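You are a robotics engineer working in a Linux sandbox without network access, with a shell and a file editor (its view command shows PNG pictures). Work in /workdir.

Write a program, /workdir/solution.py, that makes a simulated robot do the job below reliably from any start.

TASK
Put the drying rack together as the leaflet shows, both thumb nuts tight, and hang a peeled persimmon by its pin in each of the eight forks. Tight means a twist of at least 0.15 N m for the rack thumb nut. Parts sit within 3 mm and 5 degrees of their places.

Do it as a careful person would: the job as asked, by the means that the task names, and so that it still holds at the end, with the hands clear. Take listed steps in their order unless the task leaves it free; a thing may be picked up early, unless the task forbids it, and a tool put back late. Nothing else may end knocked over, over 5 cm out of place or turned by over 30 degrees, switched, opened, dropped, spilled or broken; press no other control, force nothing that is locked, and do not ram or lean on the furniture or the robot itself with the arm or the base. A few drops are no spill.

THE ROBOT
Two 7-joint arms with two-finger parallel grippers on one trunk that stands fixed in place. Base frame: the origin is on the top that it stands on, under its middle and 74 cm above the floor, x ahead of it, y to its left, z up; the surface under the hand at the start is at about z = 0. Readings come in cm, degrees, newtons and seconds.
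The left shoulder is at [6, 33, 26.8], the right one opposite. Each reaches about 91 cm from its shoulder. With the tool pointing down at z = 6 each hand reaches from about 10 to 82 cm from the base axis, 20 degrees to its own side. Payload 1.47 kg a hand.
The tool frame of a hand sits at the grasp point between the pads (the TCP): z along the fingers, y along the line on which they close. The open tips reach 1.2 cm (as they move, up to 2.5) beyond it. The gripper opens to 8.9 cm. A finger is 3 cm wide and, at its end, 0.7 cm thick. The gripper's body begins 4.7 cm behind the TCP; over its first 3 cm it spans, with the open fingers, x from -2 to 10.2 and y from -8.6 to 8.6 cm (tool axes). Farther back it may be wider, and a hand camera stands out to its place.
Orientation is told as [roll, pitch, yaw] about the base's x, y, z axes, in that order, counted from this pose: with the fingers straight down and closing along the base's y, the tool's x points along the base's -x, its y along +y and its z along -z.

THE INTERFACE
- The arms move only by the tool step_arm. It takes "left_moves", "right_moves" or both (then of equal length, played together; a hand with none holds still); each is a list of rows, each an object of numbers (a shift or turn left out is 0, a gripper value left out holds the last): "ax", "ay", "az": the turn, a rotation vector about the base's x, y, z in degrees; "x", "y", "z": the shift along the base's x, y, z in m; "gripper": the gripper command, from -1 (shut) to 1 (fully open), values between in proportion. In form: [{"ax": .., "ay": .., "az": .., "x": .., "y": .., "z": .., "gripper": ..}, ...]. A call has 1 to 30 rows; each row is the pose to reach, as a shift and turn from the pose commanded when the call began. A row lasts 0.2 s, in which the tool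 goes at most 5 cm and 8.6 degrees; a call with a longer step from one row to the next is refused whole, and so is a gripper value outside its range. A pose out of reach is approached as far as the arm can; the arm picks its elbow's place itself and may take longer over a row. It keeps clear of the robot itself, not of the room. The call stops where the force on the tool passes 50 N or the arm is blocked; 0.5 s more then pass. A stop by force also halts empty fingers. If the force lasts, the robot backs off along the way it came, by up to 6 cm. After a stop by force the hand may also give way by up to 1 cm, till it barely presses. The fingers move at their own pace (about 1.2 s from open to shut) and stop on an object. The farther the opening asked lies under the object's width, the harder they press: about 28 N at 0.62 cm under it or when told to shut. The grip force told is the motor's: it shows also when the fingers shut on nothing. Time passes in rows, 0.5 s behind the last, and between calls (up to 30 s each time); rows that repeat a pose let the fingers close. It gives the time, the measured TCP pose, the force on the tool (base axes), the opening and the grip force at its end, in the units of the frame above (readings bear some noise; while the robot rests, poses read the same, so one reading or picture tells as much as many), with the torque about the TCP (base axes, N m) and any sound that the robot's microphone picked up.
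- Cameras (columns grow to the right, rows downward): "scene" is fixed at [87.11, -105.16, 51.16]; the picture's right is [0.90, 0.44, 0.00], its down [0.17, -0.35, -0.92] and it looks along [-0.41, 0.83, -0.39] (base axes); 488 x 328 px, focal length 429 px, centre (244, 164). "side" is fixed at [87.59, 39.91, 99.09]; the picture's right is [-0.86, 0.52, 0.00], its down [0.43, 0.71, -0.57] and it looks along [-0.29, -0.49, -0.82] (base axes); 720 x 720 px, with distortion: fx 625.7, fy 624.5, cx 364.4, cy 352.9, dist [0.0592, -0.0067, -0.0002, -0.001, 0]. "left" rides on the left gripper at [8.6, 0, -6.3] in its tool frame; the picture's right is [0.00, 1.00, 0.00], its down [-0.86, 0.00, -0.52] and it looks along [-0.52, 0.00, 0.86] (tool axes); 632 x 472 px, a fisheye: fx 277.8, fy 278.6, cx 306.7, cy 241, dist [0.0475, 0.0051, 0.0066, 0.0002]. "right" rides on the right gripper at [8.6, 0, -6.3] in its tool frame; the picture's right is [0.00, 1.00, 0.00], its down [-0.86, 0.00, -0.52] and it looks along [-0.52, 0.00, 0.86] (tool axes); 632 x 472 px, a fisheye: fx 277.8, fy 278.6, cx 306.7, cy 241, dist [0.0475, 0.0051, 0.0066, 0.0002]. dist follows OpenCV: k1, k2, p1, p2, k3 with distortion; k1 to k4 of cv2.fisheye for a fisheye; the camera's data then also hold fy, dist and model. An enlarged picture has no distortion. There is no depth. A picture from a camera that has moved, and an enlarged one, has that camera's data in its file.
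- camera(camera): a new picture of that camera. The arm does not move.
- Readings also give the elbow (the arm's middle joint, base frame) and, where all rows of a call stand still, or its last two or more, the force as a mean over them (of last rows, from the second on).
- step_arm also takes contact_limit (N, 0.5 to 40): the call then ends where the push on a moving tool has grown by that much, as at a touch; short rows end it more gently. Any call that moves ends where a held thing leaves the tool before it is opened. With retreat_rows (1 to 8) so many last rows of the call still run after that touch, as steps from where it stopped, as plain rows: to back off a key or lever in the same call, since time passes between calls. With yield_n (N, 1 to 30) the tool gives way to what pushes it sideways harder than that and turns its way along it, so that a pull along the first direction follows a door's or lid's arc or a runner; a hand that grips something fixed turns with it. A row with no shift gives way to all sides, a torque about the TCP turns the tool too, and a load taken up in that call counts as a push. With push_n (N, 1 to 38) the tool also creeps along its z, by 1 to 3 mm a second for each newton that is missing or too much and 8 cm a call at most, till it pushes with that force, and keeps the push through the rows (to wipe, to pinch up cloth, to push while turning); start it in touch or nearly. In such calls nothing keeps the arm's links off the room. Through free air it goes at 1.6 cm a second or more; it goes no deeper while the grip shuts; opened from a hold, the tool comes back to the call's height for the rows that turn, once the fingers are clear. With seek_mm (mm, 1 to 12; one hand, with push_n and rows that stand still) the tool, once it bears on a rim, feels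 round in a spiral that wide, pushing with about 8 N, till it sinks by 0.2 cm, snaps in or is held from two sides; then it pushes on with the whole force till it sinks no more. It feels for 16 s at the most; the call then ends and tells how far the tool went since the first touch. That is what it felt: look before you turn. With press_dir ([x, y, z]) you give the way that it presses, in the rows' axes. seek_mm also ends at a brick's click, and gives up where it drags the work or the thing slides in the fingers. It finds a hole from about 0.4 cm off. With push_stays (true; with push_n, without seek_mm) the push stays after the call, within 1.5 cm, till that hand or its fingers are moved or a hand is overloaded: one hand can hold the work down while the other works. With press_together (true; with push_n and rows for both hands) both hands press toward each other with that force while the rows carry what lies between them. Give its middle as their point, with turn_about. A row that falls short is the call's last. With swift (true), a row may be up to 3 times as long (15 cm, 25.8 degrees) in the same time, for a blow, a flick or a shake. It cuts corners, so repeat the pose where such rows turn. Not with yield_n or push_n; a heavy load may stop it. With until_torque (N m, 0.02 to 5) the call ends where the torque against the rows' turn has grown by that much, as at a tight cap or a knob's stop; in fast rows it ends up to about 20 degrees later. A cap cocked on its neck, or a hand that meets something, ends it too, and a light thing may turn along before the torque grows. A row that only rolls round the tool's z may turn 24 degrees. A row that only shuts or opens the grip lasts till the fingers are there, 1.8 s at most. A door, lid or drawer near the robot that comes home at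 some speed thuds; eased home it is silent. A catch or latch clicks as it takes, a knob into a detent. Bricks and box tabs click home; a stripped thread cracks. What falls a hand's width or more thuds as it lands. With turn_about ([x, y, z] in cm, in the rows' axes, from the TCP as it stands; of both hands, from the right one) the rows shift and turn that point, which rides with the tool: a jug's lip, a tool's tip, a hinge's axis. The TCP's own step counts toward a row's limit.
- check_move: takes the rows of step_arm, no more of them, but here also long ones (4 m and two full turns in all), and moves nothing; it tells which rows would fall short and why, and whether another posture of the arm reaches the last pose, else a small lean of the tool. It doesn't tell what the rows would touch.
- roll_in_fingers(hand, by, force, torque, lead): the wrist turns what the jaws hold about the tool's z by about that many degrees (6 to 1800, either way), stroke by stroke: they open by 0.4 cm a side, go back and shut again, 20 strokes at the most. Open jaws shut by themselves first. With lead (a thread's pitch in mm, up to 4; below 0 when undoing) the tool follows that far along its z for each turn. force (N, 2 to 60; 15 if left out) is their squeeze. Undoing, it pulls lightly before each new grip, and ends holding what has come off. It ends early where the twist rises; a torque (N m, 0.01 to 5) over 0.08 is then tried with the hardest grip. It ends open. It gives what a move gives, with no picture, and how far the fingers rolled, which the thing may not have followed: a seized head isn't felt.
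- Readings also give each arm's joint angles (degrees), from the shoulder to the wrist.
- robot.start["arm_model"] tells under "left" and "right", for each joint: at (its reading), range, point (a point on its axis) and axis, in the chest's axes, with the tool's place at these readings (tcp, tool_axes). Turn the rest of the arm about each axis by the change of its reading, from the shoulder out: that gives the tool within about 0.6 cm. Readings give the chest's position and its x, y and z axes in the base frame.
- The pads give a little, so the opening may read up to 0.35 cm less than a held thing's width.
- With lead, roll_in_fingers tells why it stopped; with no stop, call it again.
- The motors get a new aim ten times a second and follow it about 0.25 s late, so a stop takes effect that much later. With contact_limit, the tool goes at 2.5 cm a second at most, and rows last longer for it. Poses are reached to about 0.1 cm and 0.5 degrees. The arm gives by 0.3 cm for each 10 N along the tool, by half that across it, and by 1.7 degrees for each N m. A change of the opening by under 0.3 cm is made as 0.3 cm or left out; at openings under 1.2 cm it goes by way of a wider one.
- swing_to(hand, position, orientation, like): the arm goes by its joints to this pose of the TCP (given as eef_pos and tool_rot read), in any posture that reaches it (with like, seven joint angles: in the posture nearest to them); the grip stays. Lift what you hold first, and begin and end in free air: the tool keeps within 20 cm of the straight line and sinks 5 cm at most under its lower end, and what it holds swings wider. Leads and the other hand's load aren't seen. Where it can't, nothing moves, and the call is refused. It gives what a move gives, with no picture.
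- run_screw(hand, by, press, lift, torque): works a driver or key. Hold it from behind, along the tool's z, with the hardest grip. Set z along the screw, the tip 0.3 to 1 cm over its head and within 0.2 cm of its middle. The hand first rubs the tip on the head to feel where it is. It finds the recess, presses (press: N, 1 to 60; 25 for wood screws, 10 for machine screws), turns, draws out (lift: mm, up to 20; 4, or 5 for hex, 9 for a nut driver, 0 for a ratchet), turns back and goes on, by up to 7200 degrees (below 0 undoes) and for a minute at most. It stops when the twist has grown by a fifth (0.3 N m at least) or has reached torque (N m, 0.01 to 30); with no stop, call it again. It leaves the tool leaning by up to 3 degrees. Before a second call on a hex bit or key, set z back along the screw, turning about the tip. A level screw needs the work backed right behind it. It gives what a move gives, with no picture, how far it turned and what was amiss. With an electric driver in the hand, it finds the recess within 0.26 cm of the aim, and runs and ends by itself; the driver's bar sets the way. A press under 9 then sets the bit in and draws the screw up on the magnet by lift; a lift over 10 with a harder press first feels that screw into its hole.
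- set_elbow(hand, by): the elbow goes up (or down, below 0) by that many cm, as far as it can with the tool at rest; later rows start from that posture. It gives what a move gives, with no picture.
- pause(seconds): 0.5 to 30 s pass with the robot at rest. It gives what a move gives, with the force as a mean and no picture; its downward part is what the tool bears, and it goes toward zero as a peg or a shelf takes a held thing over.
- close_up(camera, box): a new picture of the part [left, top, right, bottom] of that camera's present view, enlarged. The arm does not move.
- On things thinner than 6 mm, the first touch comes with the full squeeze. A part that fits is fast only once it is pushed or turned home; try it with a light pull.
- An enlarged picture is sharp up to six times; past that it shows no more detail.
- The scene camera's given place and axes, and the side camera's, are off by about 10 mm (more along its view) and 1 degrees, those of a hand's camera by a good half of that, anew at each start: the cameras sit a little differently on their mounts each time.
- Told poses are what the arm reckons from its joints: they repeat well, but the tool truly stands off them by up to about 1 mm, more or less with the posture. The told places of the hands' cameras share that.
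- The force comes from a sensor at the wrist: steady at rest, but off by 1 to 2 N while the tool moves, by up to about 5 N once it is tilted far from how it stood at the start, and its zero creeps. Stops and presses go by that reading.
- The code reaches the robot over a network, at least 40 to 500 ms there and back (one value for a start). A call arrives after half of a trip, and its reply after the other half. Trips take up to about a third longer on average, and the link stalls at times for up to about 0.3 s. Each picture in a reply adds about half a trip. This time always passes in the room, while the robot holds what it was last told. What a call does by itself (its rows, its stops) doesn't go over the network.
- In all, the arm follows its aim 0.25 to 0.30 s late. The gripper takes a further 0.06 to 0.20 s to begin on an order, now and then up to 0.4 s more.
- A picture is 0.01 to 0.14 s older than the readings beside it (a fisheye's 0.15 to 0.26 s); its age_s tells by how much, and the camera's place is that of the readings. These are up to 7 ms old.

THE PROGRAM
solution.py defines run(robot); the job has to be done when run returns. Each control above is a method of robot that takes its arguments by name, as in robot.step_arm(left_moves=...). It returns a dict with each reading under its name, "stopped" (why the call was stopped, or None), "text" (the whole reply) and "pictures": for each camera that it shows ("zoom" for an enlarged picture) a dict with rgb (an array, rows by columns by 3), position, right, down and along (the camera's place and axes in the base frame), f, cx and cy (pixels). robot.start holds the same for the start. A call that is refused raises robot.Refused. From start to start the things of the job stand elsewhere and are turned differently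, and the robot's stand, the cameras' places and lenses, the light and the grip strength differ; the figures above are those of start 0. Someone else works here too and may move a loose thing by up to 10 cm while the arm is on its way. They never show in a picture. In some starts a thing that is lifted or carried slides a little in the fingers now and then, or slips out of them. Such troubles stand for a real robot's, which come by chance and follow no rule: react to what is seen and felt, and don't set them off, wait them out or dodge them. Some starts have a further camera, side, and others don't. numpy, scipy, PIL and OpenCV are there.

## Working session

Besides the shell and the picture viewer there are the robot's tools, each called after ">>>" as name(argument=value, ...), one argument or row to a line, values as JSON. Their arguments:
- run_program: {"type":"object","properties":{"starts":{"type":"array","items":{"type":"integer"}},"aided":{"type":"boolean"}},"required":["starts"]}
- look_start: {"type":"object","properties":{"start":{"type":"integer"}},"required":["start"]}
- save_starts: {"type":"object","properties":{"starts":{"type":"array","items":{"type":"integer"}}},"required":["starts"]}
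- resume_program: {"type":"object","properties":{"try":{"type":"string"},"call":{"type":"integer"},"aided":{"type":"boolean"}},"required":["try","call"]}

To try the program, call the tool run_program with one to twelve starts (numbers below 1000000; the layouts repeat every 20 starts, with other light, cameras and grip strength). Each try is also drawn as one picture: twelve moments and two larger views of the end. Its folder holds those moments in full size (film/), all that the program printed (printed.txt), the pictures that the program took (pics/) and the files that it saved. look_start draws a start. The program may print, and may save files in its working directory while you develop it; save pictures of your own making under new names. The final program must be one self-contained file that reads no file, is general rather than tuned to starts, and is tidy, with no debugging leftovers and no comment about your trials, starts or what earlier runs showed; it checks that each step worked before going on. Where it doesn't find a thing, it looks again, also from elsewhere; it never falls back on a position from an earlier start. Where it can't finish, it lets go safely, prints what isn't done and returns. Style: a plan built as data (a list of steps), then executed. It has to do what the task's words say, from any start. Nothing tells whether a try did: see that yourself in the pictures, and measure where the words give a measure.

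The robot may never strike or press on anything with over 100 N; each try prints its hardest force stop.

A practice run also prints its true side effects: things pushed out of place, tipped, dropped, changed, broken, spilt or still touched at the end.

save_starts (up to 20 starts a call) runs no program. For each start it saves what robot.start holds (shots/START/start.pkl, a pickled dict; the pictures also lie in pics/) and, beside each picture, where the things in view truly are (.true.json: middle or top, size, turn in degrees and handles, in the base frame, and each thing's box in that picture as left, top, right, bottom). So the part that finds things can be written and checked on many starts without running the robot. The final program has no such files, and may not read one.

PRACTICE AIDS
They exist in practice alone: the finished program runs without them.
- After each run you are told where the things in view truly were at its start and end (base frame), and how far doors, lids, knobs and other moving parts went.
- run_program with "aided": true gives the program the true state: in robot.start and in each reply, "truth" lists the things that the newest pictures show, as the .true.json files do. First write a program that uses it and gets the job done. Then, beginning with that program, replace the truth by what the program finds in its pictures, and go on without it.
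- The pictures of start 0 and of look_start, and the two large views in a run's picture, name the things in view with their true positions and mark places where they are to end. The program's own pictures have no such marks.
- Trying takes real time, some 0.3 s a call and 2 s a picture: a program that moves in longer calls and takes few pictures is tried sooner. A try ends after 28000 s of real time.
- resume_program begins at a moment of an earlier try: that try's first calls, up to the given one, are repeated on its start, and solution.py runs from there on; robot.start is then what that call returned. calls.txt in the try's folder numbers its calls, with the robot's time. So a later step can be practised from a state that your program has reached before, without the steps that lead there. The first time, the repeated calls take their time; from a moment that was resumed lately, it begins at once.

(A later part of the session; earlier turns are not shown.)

```bash
cd /workdir; cat src/70_job.py
```

```text
# ------------------------------------------------------------------ the work

PECKS = sorted((0.11 * vec(i, j, 0) for i in range(-3, 4) for j in range(-3, 4)), key=norm)[:37]
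TIGHT_TWIST, NUT_CATCH, HEAD_OVER_FORK = 0.26, 0.52, 0.95


class Job:
    """The two arms, what they know of the scene, and what they can do in it."""

    def __init__(self, robot, places):
        self.link = Link(robot)
        self.arms = [Arm(self.link, name) for name in ("right", "left")]
        self.scene = Scene(places)
        self.hold = None
        self.vacated = []
        self.outlook = 0

    # -- moving and looking

    def travel(self, arm, goal):
        """Takes the arm to the goal, with the other one out of its way."""
        if arm is not self.arm:
            self.park(self.arm)
            self.arm = arm
        arm.follow(way_to(self.scene, arm, goal, self.hold) if self.scene.mapped else arm.route(arm.aim, goal))

    def park(self, arm):
        self.arm = arm
        spot = vec(43.0, 46.0 * arm.side, 35.0)
        if norm(arm.aim.p - spot) > 1.0:
            self.travel(arm, arm.posed(spot))
            if abs(arm.read("joint angles")[2]) > 25.0:
                arm.unfold(spot)

    def sweep(self, arm):
        """Wide pictures of the arm's half of the table; each outlook takes them from other places."""
        x, yaw, ys = ((56.0, 180.0, (50.0, 28.0, 6.0)), (46.0, 180.0 + 50.0 * arm.side, (40.0, 18.0, -4.0)),
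                      (50.0, 180.0 - 70.0 * arm.side, (36.0, 16.0, 0.0)))[self.outlook % 3]
        views = []
        for y in ys:
            self.travel(arm, Pose(arm.within_reach([x, y * arm.side, 32.0]), tool_axes(yaw)))
            views.append(arm.wide_view())
        return views

    def survey(self):
        views = [view for arm in sorted(self.arms, key=lambda arm: arm is not self.arm) for view in self.sweep(arm)]
        self.scene.follow_base(views)
        self.scene.find_furniture(views)
        self.scene.find_loose(views)

    def calibrate(self, arm):
        """Finds how the hand's camera sits on its mount, from pictures of the base."""
        views = []
        for twist, offset in ((0, (0, 0, 26)), (-115, (0, 0, 21)), (-55, (-3, 5, 27)), (55, (0, 0, 20)), (115, (-3, -5, 25))):
            self.travel(arm, arm.posed(arm.within_reach(self.scene.base.p + offset), twist))
            views.append(arm.close_view(self.scene.base.at(BASE.points), 1.5))
        arm.lens.offset = Pose()
        self.scene.base, shown = calibrate(arm.lens, views, self.scene.base)
        if min(shown) < 0.45:
            raise Trouble(f"the {arm.name} camera's pictures of the base don't agree")

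    def unfold_arms(self):
        for arm in self.arms:
            x, y, _ = arm.aim.p
            arm.slide(vec(max(x, 36.0), y, 36.0))
            arm.slide(vec(43.0, 35.0 * arm.side, 36.0))
        for arm in self.arms:
            arm.unfold(vec(43.0, 46.0 * arm.side, 35.0))
            arm.grip(FULL_OPENING)

    def map_table(self):
        scene = self.scene
        views = [view for arm in self.arms for view in self.sweep(arm)]
        scene.find_base(views)
        for arm in reversed(self.arms):
            self.calibrate(arm)
        scene.find_furniture(views)
        scene.find_loose(views)
        scene.holders = [thing.pose for thing in scene.loose if thing.kind is POSTS and thing.pose.tilt < 30.0]
        scene.mapped = True

    def count_parts(self):
        if missing := self.scene.missing():
            raise Trouble(f"not every {', '.join(missing)} is to be seen")

    def look_at(self, arm, shape, pose, but=None, border=1.0):
        """An enlarged picture of a thing, with what hides parts of it."""
        view = arm.close_view(pose.at(shape.points), border).behind(self.scene.screens(pose.p, but))
        view.screens = [(other, at) for other, at in view.screens if not (other is shape is BASE)]
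        return view

    # -- taking a part

    def choose(self, place):
        """The arm and the part for this place, so that the places after it are served well too."""
        things = [thing for thing in self.scene.loose if thing.kind is place.kind]
        if not things:
            raise Trouble(f"no loose {place.kind.name} is to be seen")
        later = self.scene.places[self.scene.places.index(place):]
        waiting = [other for other in later if other.kind is place.kind and not other.seen][:len(things)]
        costs = np.array([[[effort(self.scene, arm, thing, other) for arm in self.arms] for thing in things] for other in waiting])
        best = linear_sum_assignment(costs.min(2))[1][0]
        return [self.arms[i] for i in costs[0, best].argsort()], things[best]

    def inspect(self, arm, thing):
        """Finds from near how the thing lies. Gives the picture."""
        kind = thing.kind
        arm.grip(FULL_OPENING)
        self.travel(arm, vantage(self.scene, arm, kind.shape, thing.pose, thing, 8.0))
        view = self.look_at(arm, kind.shape, thing.pose, thing, 2.0)
        pose, shown = locate(kind.shape, [thing.pose, *thing.guesses], [view], RESTING)
        if shown < 0.42:
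            self.scene.mistaken.append((kind, thing.middle))
            raise Trouble(f"the {kind.name} isn't where it was seen")
        thing.pose = pose
        return view

    def take(self, arm, thing, grip, opening, view):
        kind = thing.kind
        tool = grip.tool(thing.pose)
        standoff = 1.2 + max(0.0, tip_reach(opening) - tool.local(thing.cloud)[:, 2].min())
        self.travel(arm, backed(tool, standoff))
        arm.grip(opening)
        near = self.look_at(arm, kind.shape, thing.pose, thing)
        thing.pose = self.settled(thing, [view, near])
        if support(kind.shape, thing.pose, [near]) < 0.35:
            raise Trouble(f"the {kind.name} has moved")
        tool = grip.tool(thing.pose)
        arm.go(backed(tool, standoff))
        self.scene.missed.append(tool)
        if arm.feel(tool.p - arm.aim.p, 4.0, 0.4):
            raise Trouble(f"the fingers met something at the {kind.name}")
        arm.grip(max(0.0, grip.width - kind.pinch))
        self.scene.loose.remove(thing)
        held = arm.pose.inverse() @ thing.pose
        self.hold = Hold(arm, kind, grip, held.shifted([0.0, -held.at(grip.tips.p)[1], 0.0]))
        if not self.still_held():
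            self.hold = None
            arm.grip(opening)
            raise Trouble(f"the fingers didn't close on the {kind.name}")
        self.scene.missed.pop()
        if kind is RAILS:
            self.vacated.append(thing.cloud)
        arm.go(arm.aim.shifted(2.0 * UP), stride=1.0)

    def settled(self, thing, views):
        """The thing's pose from several views; one that all but stands upright on its floor is taken to."""
        shape = thing.kind.shape
        pose = fit(shape, thing.pose, views, leeway(0.4, 4.0), (0.4, 0.25, 0.15))
        if pose.tilt < 3.5:
            floor = self.scene.floor(pose.p)
            prior = level(*pose.p[:2], floor if abs(pose.p[2] - floor) < 0.25 else pose.p[2], pose.yaw)
            pose = fit(shape, pose, views, ON_TABLE, (0.2, 0.12), prior)
        return pose

    def still_held(self):
        arm = self.hold.arm
        return arm.squeeze > 2.0 and abs(arm.opening - self.hold.grip.width) < 0.35

    def check_hold(self):
        if not self.still_held():
            raise Trouble(f"the {self.hold.kind.name} isn't in the fingers")

    def look_in_hand(self):
        """Measures how the part sits in the fingers."""
        self.check_hold()
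        hold, shape = self.hold, self.hold.kind.shape
        pose, axes = hold.now, hold.arm.pose.R
        view = hold.arm.close_view(pose.at(shape.points))
        pivot = pose.R @ hold.grip.tips.p
        swing = about(-pivot) @ np.r_[0, 0, 0, 1.5 * axes[:, 1]]
        moves = [(np.r_[0.1 * axes[:, 2], 0, 0, 0], 12), (swing, 8)]
        start, _ = search(shape, pose, [view], moves, 2.4)
        stiffness = leeway((0.1, 0.05, 0.1), (0.7, 2.0, 0.7), axes, pivot)
        fits = [fit(shape, guess, [view], stiffness) for guess in (pose, start)]
        shown = [support(shape, found, [view]) for found in fits]
        if max(shown) < 0.3:
            raise Trouble(f"the {hold.kind.name} doesn't show in the fingers as it should")
        hold.pose = hold.arm.pose.inverse() @ fits[shown[1] > shown[0] + 0.03]

    def let_go(self, spare=1.6):
        """Opens the fingers and draws them back."""
        hold, self.hold = self.hold, None
        arm = hold.arm
        depth = tip_reach(hold.grip.width) - hold.pose.at(hold.kind.shape.cloud)[:, 2].min()
        arm.grip(hold.grip.width + spare)
        arm.go(backed(arm.aim, depth + 1.5), stride=1.0)

    def set_down(self, pose):
        hold = self.hold
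        self.travel(hold.arm, hold.tool(pose.shifted(2.5 * UP)))
        self.look_in_hand()
        hold.arm.go(hold.tool(pose.shifted(1.0 * UP)), stride=1.0)
        hold.arm.feel(-2.0 * UP, 2.5, 0.15)
        self.let_go()
        self.scene.loose.append(Thing(hold.kind, pose))

    def rearrange(self, arm, thing, view):
        """Stands the thing up on a free spot that both arms reach, or at least lays it there."""
        kind = thing.kind
        options = grasps(self.scene, arm, thing, kind.top_grips + kind.other_grips)
        for attitude, (grip, opening) in itertools.product([Pose()] + [kind.lying] * bool(kind.lying), options):
            held = grip.tool(Pose()).inverse()
            for pose in itertools.islice(landings(self.scene, arm, kind, held, attitude, self.vacated), 5):
                there, here = grip.tool(pose), grip.tool(thing.pose)
                if arm.could_go(backed(here, 4.0), here, here.shifted(6.0 * UP), there.shifted(6.0 * UP), there):
                    self.take(arm, thing, grip, opening, view)
                    self.set_down(pose)
                    return
        raise Trouble(f"there is no way to take the {kind.name} as it lies")

    def fetch(self, place):
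        """Takes a part for the place, after standing it up or handing it on where it has to be."""
        for _ in range(5):
            if self.hold:
                return
            arms, thing = self.choose(place)
            arm = next((arm for arm in arms if grasps(self.scene, arm, thing, place.kind.top_grips + place.kind.other_grips)), arms[0])
            view = self.inspect(arm, thing)
            options = [(grip, opening) for grip, opening in grasps(self.scene, arm, thing, place.kind.top_grips)
                       if seats(self.scene, arm, place, grip.tool(Pose()).inverse())]
            if options and thing.pose.tilt < 30.0:
                self.take(arm, thing, *options[0], view)
            else:
                self.rearrange(arm, thing, view)
        raise Trouble(f"the {place.kind.name} doesn't come to lie well")

    # -- placing a part

    def present(self, place):
        """Brings a part to where it is put in from, and measures it there. Gives its seat in the base's frame."""
        self.fetch(place)
        hold = self.hold
        options = seats(self.scene, hold.arm, place, hold.pose)
        if not options:
            raise Trouble(f"the {hold.arm.name} hand doesn't reach {place.name}")
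        self.travel(hold.arm, hold.tool(self.scene.base @ options[0].shifted(place.approach)))
        self.look_in_hand()
        return options[0]

    def measure(self, shape, pose, points, stiffness, but=None):
        """The pose of a thing beyond the part in hand, from a picture of some of its points."""
        hold = self.hold
        screens = [(other, at) for other, at in self.scene.screens(pose.p, but) if other is not shape]
        view = hold.arm.close_view(pose.at(points)).behind(screens + [(hold.kind.shape, hold.now)])
        pose, shown = locate(shape, [pose], [view], stiffness, 0.6, 1.0, (0.25, 0.15, 0.1))
        if shown < 0.35:
            raise Trouble("the rack isn't where it was seen")
        return pose

    def touch(self, pose, above=0.35, below=0.9):
        """Lowers the part from over the pose till it touches. Gives the height that it got to."""
        arm, start = self.hold.arm, self.hold.tool(pose.shifted(above * UP))
        arm.go(arm.aim.shifted(max(0.0, start.p[2] - arm.aim.p[2]) * UP), start, stride=1.0)
        arm.feel(-(above + below) * UP, 3.0, 0.1)
        self.check_hold()
        return self.hold.now.p[2]

    def feel_rim(self, pose, aside):
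        """The pose at the height at which the part, held a little aside, meets the rim."""
        height = self.touch(pose.shifted(aside), 1.0, 0.8)
        if height < pose.p[2] - 0.6:
            raise Trouble("the part meets nothing where it should")
        return pose.shifted((height - pose.p[2]) * UP)

    def peck(self, rim, sink, below=0.9):
        """Tries the part at spots round the rim pose; yields each at which it goes deeper by sink."""
        for offset in PECKS:
            spot = rim.shifted(self.hold.arm.aim.R @ offset * [1, 1, 0])
            if self.touch(spot, below=below) < rim.p[2] - sink:
                yield spot
        raise Trouble(f"the {self.hold.kind.name} doesn't go in")

    def press_down(self, height):
        """Presses lightly, giving way sideways. Gives whether the part got down to that height."""
        for _ in range(3):
            before = self.hold.now.p[2]
            self.hold.arm.step([STILL] * 15, push_n=6.0, yield_n=1.0)
            self.check_hold()
            if before - self.hold.now.p[2] < 0.1 or self.hold.now.p[2] < height + 0.08:
                break
        return self.hold.now.p[2] < height + 0.2

    def leave(self, place, pose):
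        place.seen = self.scene.base.inverse() @ pose
        self.let_go()

    def set_post(self, place):
        seat, scene = self.present(place), self.scene
        socket = place.seat + [[x, y, 1.5] for x in (-4, 4) for y in (-4, 4)]
        scene.base = self.measure(BASE, scene.base, socket, leeway((0.5, 0.5, 0.03), (0.1, 0.1, 0.7)))
        depth = SOCKET_TOP - BASE_TOP
        rim = self.feel_rim((scene.base @ seat).shifted(depth * UP), 0.7 * self.arm.aim.R[:, 1])
        for _ in self.peck(rim, 0.1):
            if self.press_down(rim.p[2] - depth):
                return self.leave(place, scene.base @ seat)

    def lay_rail(self, place):
        """Tilts the rail a little, so that its holes find the studs one after the other."""
        seat, scene = self.present(place), self.scene
        scene.base = self.measure(BASE, scene.base, BASE.points, leeway((0.5, 0.5, 0.03), (0.1, 0.1, 1.5)))
        flat, depth, dip = scene.base @ seat, POST_LENGTH - POST_WOOD, 0.3
        tilted = flat.nudged(np.r_[(depth + dip) * UP, flat.R[:, 1] * math.degrees(dip / POST_PITCH)])
        rim = self.feel_rim(tilted, 0.9 * flat.R[:, 0])
        first = next(self.peck(rim, dip, 2 * dip + 0.8))
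        if self.hold.now.p[2] > rim.p[2] - 3 * dip:
            first = next(self.peck(first.shifted(-2 * dip * UP), dip, 0.8))
        self.arm.go(self.hold.tool(Pose([*first.p[:2], self.hold.now.p[2]], flat.R)))
        self.arm.feel(-depth * UP, 4.0, 0.2)
        if not self.press_down(rim.p[2] - dip - depth):
            raise Trouble("the rail doesn't go down on the posts")
        self.leave(place, flat)

    def rail_pose(self, points):
        """The mounted rail, measured past the part in hand about those of its points."""
        place, = self.scene.placed(RAILS)
        pose = self.scene.base @ place.seen
        stiffness = leeway((0.3, 0.3, 0.04), (1.0, 0.2, 1.0), pose.R)
        pose = self.measure(RAIL, pose, place.seen.local(points), stiffness, place)
        place.seen = self.scene.base.inverse() @ pose
        return pose

    def start_nut(self, place):
        seat, scene = self.present(place), self.scene
        rail = self.rail_pose(place.seat + [[x, y, 0] for x in (-5, 5) for y in (-5, 5)])
        hole = min((rail.at([x, 0.0, RAIL_THICK]) for x in (-POST_PITCH, POST_PITCH)), key=lambda p: norm(p - scene.base.at(place.seat)))
        tip = Pose(hole + (POST_LENGTH - POST_WOOD - RAIL_THICK) * UP, (scene.base @ seat).R)
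        rim = self.feel_rim(tip, 0.6 * self.arm.aim.R[:, 1])
        next(self.peck(rim, 0.3))
        self.leave(place, tip.shifted(-NUT_CATCH * UP))

    def stroke(self, arm, rate):
        """Turns the nut by half a turn, in small steps once it bears. Gives whether it got tight."""
        start, zero = arm.aim, arm.read("ft_torque")[2]
        if not arm.roll(180.0, rate, until_torque=0.08):
            return False
        while (left := wrap(arm.aim.yaw - start.yaw + 90.0) + 90.0) > 1.0:
            if abs(arm.read("ft_torque")[2] - zero) > TIGHT_TWIST:
                return True
            arm.roll(min(left, 2.5), 2.5)
        return False

    def tighten(self, place):
        """Puts a nut on the stud if there is none, and turns it down half a turn at a time."""
        self.mount(place, Job.start_nut)
        arm = self.arm
        grip = min(NUTS.top_grips[:8], key=lambda grip: abs(arm.twist(grip.tool(self.scene.base @ place.seen)) - 90.0))
        home = grip.tool(self.scene.base @ place.seen)
        self.travel(arm, backed(home, 2.5))
        arm.grip(NUT_FLATS + 1.4)
        if arm.feel(home.p - arm.aim.p, 4.0, 0.4):
            raise Trouble("the fingers met something at the nut")
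        for _ in range(20):
            arm.go(grip.tool(self.scene.base @ place.seen))
            arm.grip(0.0)
            if abs(arm.opening - NUT_FLATS) > 0.3:
                raise Trouble("the nut isn't between the fingers")
            start = arm.aim
            tight = self.stroke(arm, 22.5 if place.seen.p[2] > place.seat[2] + 1.5 * NUT_PITCH else 10.0)
            arm.grip(NUT_FLATS + 1.4)
            if tight:
                place.seen = Pose([*place.seen.p[:2], place.seat[2]], spin(arm.aim.yaw - start.yaw) @ place.seen.R)
                arm.go(backed(arm.aim, 3.0), stride=1.0)
                place.tight = True
                return self.confirm(place, arm)
            arm.roll(-180.0, 22.5)
            place.seen.p[2] = max(place.seat[2], place.seen.p[2] - NUT_PITCH / 2)
        raise Trouble("the nut doesn't get tight")

    def hang(self, place):
        """Slides the pin into the fork with its head over the fork's lips, and lowers it."""
        seat, scene = self.present(place), self.scene
        rail = self.rail_pose([place.seat + [x, y, FRUIT_HEIGHT] for x in (-9, 9) for y in (-4, 2)])
        hold, arm = self.hold, self.arm
        forks = [rail.at([x, y, FORK_TOP]) for x in FORK_PLACES for y in (-FORK_SEAT, FORK_SEAT)]
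        fork = min(forks, key=lambda p: norm((p - scene.base.at(place.seat))[:2]))
        outward = rail.R[:, 1] * np.sign(rail.local(fork)[1])
        hung = Pose(fork - (FRUIT_HEIGHT - HEAD_THICK) * UP, (scene.base @ seat).R)
        raised = hung.shifted(HEAD_OVER_FORK * rail.R[:, 2])
        arm.go(hold.tool(raised.shifted(4.5 * outward)), stride=1.0)
        arm.feel(-4.5 * outward, 2.5, 0.3)
        self.check_hold()
        if (hold.now.p - hung.p) @ outward > 0.4:
            arm.go(arm.aim.shifted(3.5 * outward), stride=1.0)
            raise Trouble("the pin doesn't slide into the fork")
        arm.feel(-HEAD_OVER_FORK * UP, 1.5, 0.1)
        self.leave(place, hung)

    def arm_for(self, place):
        """The working arm if it reaches over the place, else the other."""
        over = self.scene.base.at([*place.seat[:2], RAIL_SEAT + 10.0])
        return max(self.arms, key=lambda arm: min(arm.spare_reach(arm.posed(over)), 0.8) + 0.01 * (arm is self.arm))

    def confirm(self, place, arm):
        """Looks whether the part sits in its place, and notes how."""
        scene, shape = self.scene, place.kind.shape
        for height in (7.0, 12.0):
            pose = scene.base @ place.seen
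            arm.grip(FULL_OPENING)
            self.travel(arm, vantage(scene, arm, shape, pose, place, height))
            view = self.look_at(arm, shape, pose, place)
            found, shown = locate(shape, [pose], [view], leeway((0.3, 0.3, 0.04), (1.5, 1.5, 5.0)), 0.8)
            if shown > 0.35 and norm(found.p - pose.p) < 0.9:
                place.seen = scene.base.inverse() @ found
                return
            scene.follow_base([arm.wide_view()])
        place.seen, place.tight = None, False
        raise Trouble(f"the {place.kind.name} doesn't sit in {place.name}")

    def mount(self, place, put):
        if not place.seen:
            put(self, place)
        self.confirm(place, self.arm_for(place))

    # -- when something went wrong

    def back_off(self):
        """Raises the working hand, and opens it if it holds nothing."""
        arm = self.arm
        if self.hold and not self.still_held():
            self.hold = None
        if not self.hold and arm.opening < 3.0:
            arm.grip(arm.opening + 1.4)
        if arm.aim.p[2] < EMPTY_HAND_HEIGHT:
            arm.feel(4.0 * UP, 8.0)

    def put_aside(self):
        hold = self.hold
        for attitude in [Pose()] + [hold.kind.lying] * bool(hold.kind.lying):
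            for pose in itertools.islice(landings(self.scene, hold.arm, hold.kind, hold.pose, attitude, self.vacated), 1):
                return self.set_down(pose)
        raise Trouble(f"there is no spot for the {hold.kind.name}")

    def recover(self, failures):
        """Gets clear and looks round; a part in hand is tried twice before it is set down and taken anew."""
        self.back_off()
        self.outlook = failures // 2 if self.scene.mapped else failures
        if self.hold and failures % 2:
            self.scene.follow_base([self.arm.wide_view().behind([(self.hold.kind.shape, self.hold.now)])])
        elif self.scene.mapped:
            if self.hold:
                self.put_aside()
            self.survey()

    def retire(self):
        """Sets down what is in hand, and takes the hands out of the way."""
        if self.hold:
            self.back_off()
        if self.hold:
            self.put_aside()
        self.park(self.arm)
```

```bash
cd /workdir; cat dev/mk.sh dev/ed.py dev/sum.sh dev/trace.py dev/devtools.py dev/lib.py; ls runs | tail -40; nproc; free -g
```

```text
#!/bin/sh
cd /workdir; if [ -z "$1" ]; then cat src/*.py > solution.py; else cat src/*.py dev/devtools.py "$@" > solution.py; fi; python3 -m py_compile solution.py
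def sub(f,a,b,n=1):
    f='/workdir/src/'+f if '/' not in f else f
    s=open(f).read(); assert s.count(a)>=1,(f,a); open(f,'w').write(s.replace(a,b) if n==0 else s.replace(a,b,n))
def between_(f,a,b,new):
    f='/workdir/src/'+f if '/' not in f else f
    s=open(f).read(); i=s.index(a); j=s.index(b,i) if b else len(s); open(f,'w').write(s[:i]+new+s[j:])
#!/bin/bash
for d in $(ls -d /workdir/runs/$1_start* | sort -t t -k3 -n); do echo "== $(basename $d) $(grep -c CONFIRMED $d/log.txt) conf; $(tail -1 $d/log.txt)"; grep -E "PRINT|heard|Error" $d/log.txt | sed -E 's/PRINT //; s/stopped in row [0-9]+ \((left|right) hand\): //; s/; the commanded pose.*//; s/a persimmon at //; s/ +\[step_arm\]//' | awk '{n=$1; $1=""; if($0==p){c++}else{if(p!="")print f,p,(c>1?"x"c:""); p=$0;c=1;f=n}} END{print f,p,(c>1?"x"c:"")}' | grep -v "The rack is built" | cut -c1-130 | head -${2:-12}; done
def _fmt(p): return f"{p.p} y{p.yaw:.1f} t{p.tilt:.1f}"
def _wrap(obj,name,after):
    f=getattr(obj,name) if not isinstance(obj,dict) else obj[name]
    def g(*a,**k):
        r=f(*a,**k); after(r,*a,**k); return r
    if isinstance(obj,dict): obj[name]=g
    else: setattr(obj,name,g)
_NAMES={BASE:'base',POST:'post',RAIL:'rail',NUT:'nut',FRUIT:'fruit',TRAY:'tray',LEAFLET:'leaflet'}
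_QUIET=[0]; FITS=[]
def _quiet(name):
    f=getattr(Scene,name)
    def g(*a,**k):
        _QUIET[0]+=1
        try: return f(*a,**k)
        finally: _QUIET[0]-=1
    setattr(Scene,name,g)
for _n in ('find_loose','find_furniture'): _quiet(_n)
_wrap(globals(),'locate',lambda r,shape,guesses,views,*a,**k: _QUIET[0] or (note('locate',_NAMES.get(shape),_fmt(r[0]),f'sup {r[1]:.2f}','moved',r[0].p-guesses[0].p),FITS.append((NCALL[0],_NAMES.get(shape),r[0].p,r[0].R))))
_wrap(globals(),'calibrate',lambda r,lens,*a: (note('calib',_fmt(r[0]),np.round(r[1],2),lens.offset.offset_from(Pose())),FITS.append((NCALL[0],'lens',lens.offset.p,lens.offset.R))))
_wrap(Scene,'find_loose',lambda r,s,*a,**k: note('loose',' | '.join(f"{t.kind.name[:4]} {np.round(t.middle,1)} t{t.pose.tilt:.0f} m{t.merit:.2f}" for t in s.loose)))
_wrap(Job,'settled',lambda r,j,t,v: (note('settled',t.kind.name,_fmt(r),'sup',[round(support(t.kind.shape,r,[x]),2) for x in v]),FITS.append((NCALL[0],_NAMES[t.kind.shape],r.p,r.R))))
_wrap(Job,'take',lambda r,j,a,t,g,o,v: show(a,f'took {t.kind.name} open {o}'))
_lih=Job.look_in_hand
def _lih2(j):
    b=j.hold.pose; _lih(j); h=j.hold; d=h.pose.offset_from(b); d[:3]=h.pose.at(h.grip.tips.p)-b.at(h.grip.tips.p)
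    note('in hand',h.kind.name,'change',d,'o',h.arm.opening,'g',h.arm.squeeze); FITS.append((NCALL[0],_NAMES[h.kind.shape],h.now.p,h.now.R))
Job.look_in_hand=_lih2
_wrap(Job,'touch',lambda r,j,pose,*a,**k: note('touch',f'{r-pose.p[2]:.2f}','z',f'{r:.2f}','in base',j.scene.base.local(j.hold.now.p)[:2],'F',j.arm.force))
_wrap(Job,'press_down',lambda r,j,h: note('pressed',r,f'{j.hold.now.p[2]-h:.2f}',j.scene.base.local(j.hold.now.p)))
_wrap(Job,'stroke',lambda r,j,a,*x: r and show(a,'tight'))
_lv=Job.leave
def _lv2(j,place,pose): show(j.arm,'leave'); note('   held at',j.scene.base.local(j.hold.now.p)-place.seat); _lv(j,place,pose)
Job.leave=_lv2
_wrap(Job,'confirm',lambda r,j,p,a: note('CONFIRMED',p.name,p.seen.p-p.seat,f't{p.seen.tilt:.1f}','time',j.link.readings['time_s']))
_TI=Trouble.__init__
def _ti(self,*a): note('TROUBLE',*a); Exception.__init__(self,*a)
Trouble.__init__=_ti
_run=run
def run(robot):
    try: _run(robot)
    except Exception: note(_tb.format_exc()); raise
    finally: note('real',round(_tm.time()-_T0),'cpu',round(_tm.process_time())); dump(); _pk.dump(FITS,open('fits.pkl','wb'))
_PREV={}
_c2=Link.call
def _watch(self,control,**a):
    r=_c2(self,control,**a)
    if r.get('stopped') and 'left the tool' in str(r['stopped']): note('SLIP',[self.readings[k+'_eef_pos'] for k in('left','right')])
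    if r.get('pictures') and r.get('truth'):
        for t in r['truth']:
            old=_PREV.setdefault(t['name'],[]); c=np.array(t['centre']); d=min([norm(c-o) for o in old],default=0)
            tcp=min(norm(c-self.readings[k+'_eef_pos']) for k in('left','right'))
            if d>0.6 and tcp>5.5 and NCALL[0]>30: note('MOVED',t['name'],c,'yaw',t.get('yaw'),'tilt',t.get('tilt'),f'{d:.1f}')
            if d>0.6 and tcp>5.5 or not old: old.append(c)
        if True:
            for t in r['truth']: _PREV[t['name']].append(np.array(t['centre']))
    return r
Link.call=_watch
import pickle as _pk, builtins as _bi, time as _tm, traceback as _tb
np.set_printoptions(suppress=True,precision=2,linewidth=220)
LOG=[]; NCALL=[0]; TRUTH={}; _F=open('log.txt','w'); _T0=_tm.time()
def note(*a): _bi.print(NCALL[0],*a,file=_F,flush=True)
_call=Link.call
def _logged(self,control,**a):
    r=_call(self,control,**a); NCALL[0]+=1
    if r.get('pictures'):
        key=a.get('camera'); pics={k:{**{x:y for x,y in p.items() if x!='rgb'},'png':cv2.imencode('.png',np.asarray(p['rgb']))[1]} for k,p in r['pictures'].items()}
        LOG.append((NCALL[0],key,{'pictures':pics,'truth':r.get('truth')},{k:v for k,v in self.readings.items() if k not in('pictures','truth','text')}))
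    if r.get('truth'): TRUTH['now']=r['truth']
    extra=[l for l in r['text'].split('\n') if not l.startswith(('left_','right_','left joints','right joints','chest','time_s'))]
    extra=[l.replace('changed by as much as was asked; the commanded pose now lies on the row\'s line, as far along as the tool got','(touch)') for l in extra]
    if control not in('camera','close_up') and extra: note('   [%s]'%control,' | '.join(extra)[:300])
    return r
Link.call=_logged
def show(a,tag=''):
    note(tag,a.name[0],a.read('eef_pos'),a.read('tool_rot'),'F',a.read('contact_force'),'T',a.read('ft_torque'),'o',a.opening,'g',a.read('gripper_force'),'q',[round(q) for q in a.read('joint angles')])
def dump(): _pk.dump(LOG,open('log.pkl','wb'))
def fixed(link,cam,P,half):
    v=View(link.robot.start['pictures'][cam] if cam in link.robot.start['pictures'] else link.call('camera',camera=cam)['pictures'][cam],Lens()); u=np.clip(v.project(np.array(P,float)),half,v.size-half)
    return link.call('close_up',camera=cam,box=[int(x) for x in (*(u-half),*(u+half))])
def truth(name): return [t for t in TRUTH.get('now',[]) if name in t['name']]
def print(*a): note('PRINT',*a)
import glob,pickle,sys,os
sys.path.insert(0,'/workdir/dev')
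for _f in sorted(glob.glob('/workdir/src/*.py')):
    exec(compile(open(_f).read(),_f,'exec'))
from mont import mont
np.set_printoptions(suppress=True,precision=3,linewidth=200)
def loadlog(run,start='*'):
    L=pickle.load(open(glob.glob(f'/workdir/runs/{run:03d}_start{start}/log.pkl')[0],'rb')); out={}
    for n,c,r,st in L:
        p=dict(list(r['pictures'].values())[0]); p['cam']=c; p['n']=n; p['st']=st; p['zoom']='zoom' in r['pictures']; p['truth']=r.get('truth'); out[n]=p
        if 'png' in p: p['rgb']=cv2.imdecode(p.pop('png'),1)
    return out
def draw(view,items,im=None,sc=1):
    if im is None: im=cv2.resize(view.rgb[:,:,::-1],None,fx=sc,fy=sc,interpolation=cv2.INTER_CUBIC).copy()
    for shape,pose in items:
        i=shape.visible(pose.local(view.eye.p)); P=pose.at(shape.points[i]); P=P[view.clear(P)]
        for u in (view.project(P)+0.5)*sc-0.5: cv2.circle(im,(int(round(u[0]*16)),int(round(u[1]*16))),14,(255,255,0),-1,cv2.LINE_AA,4)
    return im
def paramfit(build,par,free,pose,V,spans=(0.3,0.2,0.12,0.1),dof=(0,1,5)):
    from scipy.optimize import least_squares
    from scipy.spatial import cKDTree
    par=dict(par)
    for span in spans:
        s=build(**par); T=cKDTree(s.points); S=[]
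        for v in V:
            p,n,w=Traces(v,s,pose,span).planes()
            if len(p): S.append((v,T.query(p)[1],n,w))
        D=[]
        for k in free:
            for e in (1e-4,-1e-4):
                q=build(**{**par,k:par[k]+e})
                if len(q.points)==len(s.points): D.append((q.points-s.points)/e); break
        D=np.array(D)
        def tw(x):
            t=np.zeros(6); t[list(dof)]=x[:len(dof)]; return t
        def res(x):
            P=pose.nudged(tw(x)).at(s.points+np.tensordot(x[len(dof):],D,1))
            return np.concatenate([(v.eye.local(P[i])*n).sum(1)*np.sqrt(w) for v,i,n,w in S]+[x*0.01])
        r=least_squares(res,np.zeros(len(dof)+len(free)),loss='cauchy',f_scale=0.025)
        pose=pose.nudged(tw(r.x))
        for k,d in zip(free,r.x[len(dof):]): par[k]+=d
    print({k:round(float(par[k]),3) for k in free},pose.p,round(pose.yaw,2),'med',np.median(abs(r.fun)).round(4),len(r.fun))
    return par,pose

def toolpose(d,c): return Pose(d[c+'_eef_pos'],Rotation.from_euler('xyz',d[c+'_tool_rot'],degrees=True).as_matrix()@TOOL_DOWN)
def mkview(p,lens): return View(p,lens,[(hand_screen(round(p['st'][p['cam']+'_opening'],1)),toolpose(p['st'],p['cam']))])
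def loadfits(run,start): return pickle.load(open(f'/workdir/runs/{run:03d}_start{start}/fits.pkl','rb'))
def lenses(run,start):
    F=[f for f in loadfits(run,start) if f[1]=='lens'][-2:]; out={}
    for c,f in zip(('left','right'),F): out[c]=Lens(); out[c].offset=Pose(f[2],f[3])
    return out
005_start2
006_start2
007_start2
008_start2
009_start2
010_start22
010_start42
011_start22
012_start22
013_start22
014_start22
015_start22
016_start0
016_start16
016_start17
016_start3
016_start8
017_start2
018_start22
019_start10
019_start13
019_start17
019_start2
019_start7
019_start8
020_start0
020_start1
020_start11
020_start12
020_start14
020_start2
020_start3
020_start4
020_start5
020_start6
020_start7
020_start9
021_start1
022_start1
023_start4
2
               total        used        free      shared  buff/cache   available
Mem:               3           0           3           0           0           3
Swap:              0           0           0
```

```bash
cd /workdir; mkdir -p /tmp/v; python3 - <<'E'
import cv2,numpy as np
a=cv2.imread('shots/10/pics/000_side.png') if __import__('os').path.exists('shots/10/pics/000_side.png') else cv2.imread('start0/pics/000_side.png')
b=cv2.imread('shots/10/pics/000_scene.png')
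b=cv2.resize(b,(1071,720))
cv2.imwrite('/tmp/v/a.png',cv2.resize(np.hstack([a,b]),None,fx=0.75,fy=0.75,interpolation=cv2.INTER_AREA))
E
grep -h " loose " runs/020_start11/log.txt | cut -c1-520 | head -4; grep -h " loose " runs/020_start2/log.txt | cut -c1-420 | sed -n '1p;$p'
```

```text
45 loose rail [52.5 25.9  2.3] t0 m0.57 | pers [ 64.3 -29.9   2.7] t0 m0.61 | pers [ 55.5 -38.3   2.7] t0 m0.59 | pers [ 55.3 -30.1   2.7] t0 m0.58 | pers [ 64.6 -46.4   2.7] t0 m0.58 | pers [54.8 14.   2.8] t0 m0.57 | pers [ 64.5 -38.1   2.7] t0 m0.56 | pers [ 55.6 -46.5   2.7] t0 m0.55 | pers [63.3 14.2  2.8] t1 m0.52 | thum [42.6 17.   1.8] t1 m0.62 | thum [46.7  9.6  1.8] t4 m0.61 | post [ 43.4 -34.    5.7] t0 m0.26 | post [ 43.6 -43.    5.7] t1 m0.26
195 loose rail [52.5 26.   2.3] t0 m0.57 | pers [ 64.3 -29.9   2.7] t0 m0.61 | pers [ 55.5 -38.3   2.7] t0 m0.58 | pers [ 55.3 -30.1   2.7] t0 m0.58 | pers [54.7 14.   2.7] t0 m0.58 | pers [ 64.6 -46.3   2.7] t0 m0.57 | pers [ 64.5 -38.1   2.7] t0 m0.57 | pers [63.2 14.1  2.8] t0 m0.56 | pers [ 55.6 -46.5   2.7] t0 m0.56 | thum [42.5 17.   1.8] t1 m0.63 | thum [46.7  9.6  1.8] t3 m0.62 | post [57.9 -0.6  1. ] t91 m0.18
216 loose rail [52.5 26.   2.3] t1 m0.53 | pers [54.7 14.   2.7] t0 m0.55 | pers [ 55.3 -30.1   2.8] t0 m0.55 | pers [ 55.6 -46.5   2.8] t0 m0.54 | pers [ 64.3 -29.9   2.7] t1 m0.54 | pers [63.2 14.2  2.8] t0 m0.54 | pers [ 55.5 -38.3   2.7] t0 m0.51 | pers [ 64.5 -38.2   2.7] t1 m0.49 | pers [ 64.6 -46.4   2.8] t0 m0.47 | thum [42.4 17.   1.7] t1 m0.67 | thum [46.6  9.6  1.7] t2 m0.64 | post [ 48.5 -13.    2.5] t93 m0.11
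238 loose rail [52.5 26.   2.3] t1 m0.53 | pers [ 55.3 -30.1   2.7] t0 m0.55 | pers [54.7 14.   2.7] t0 m0.55 | pers [ 55.6 -46.6   2.8] t0 m0.55 | pers [63.2 14.2  2.7] t0 m0.54 | pers [ 64.3 -30.    2.6] t1 m0.53 | pers [ 55.5 -38.4   2.7] t0 m0.52 | pers [ 64.5 -38.2   2.7] t1 m0.49 | pers [ 64.6 -46.4   2.7] t0 m0.47 | thum [42.4 17.   1.7] t1 m0.66 | thum [46.6  9.6  1.7] t2 m0.65 | post [48.6 -9.1  2.9] t89 m0.09
45 loose rail [52.1 27.4  2.3] t0 m0.55 | pers [ 53.6 -38.1   2.7] t1 m0.54 | pers [ 53.6 -29.9   2.7] t0 m0.53 | pers [62.7 15.5  2.6] t0 m0.52 | pers [54.2 15.4  2.6] t0 m0.52 | pers [ 62.6 -46.3   2.7] t1 m0.51 | pers [ 62.6 -38.    2.7] t0 m0.50 | pers [ 53.6 -46.3   2.7] t1 m0.50 | pers [ 66.9 -21.9   2.3] t0 m0.42 | thum [47.7 14.   1.5] t1 m0.66 | thum [39.5 12.2  1.5] t3 m0.60 | post [ 41.6 -42.6   5.7] t1 m0
1029 loose pers [42.6 14.6  3. ] t117 m0.69 | pers [ 47.8 -47.8   3.1] t115 m0.13
```

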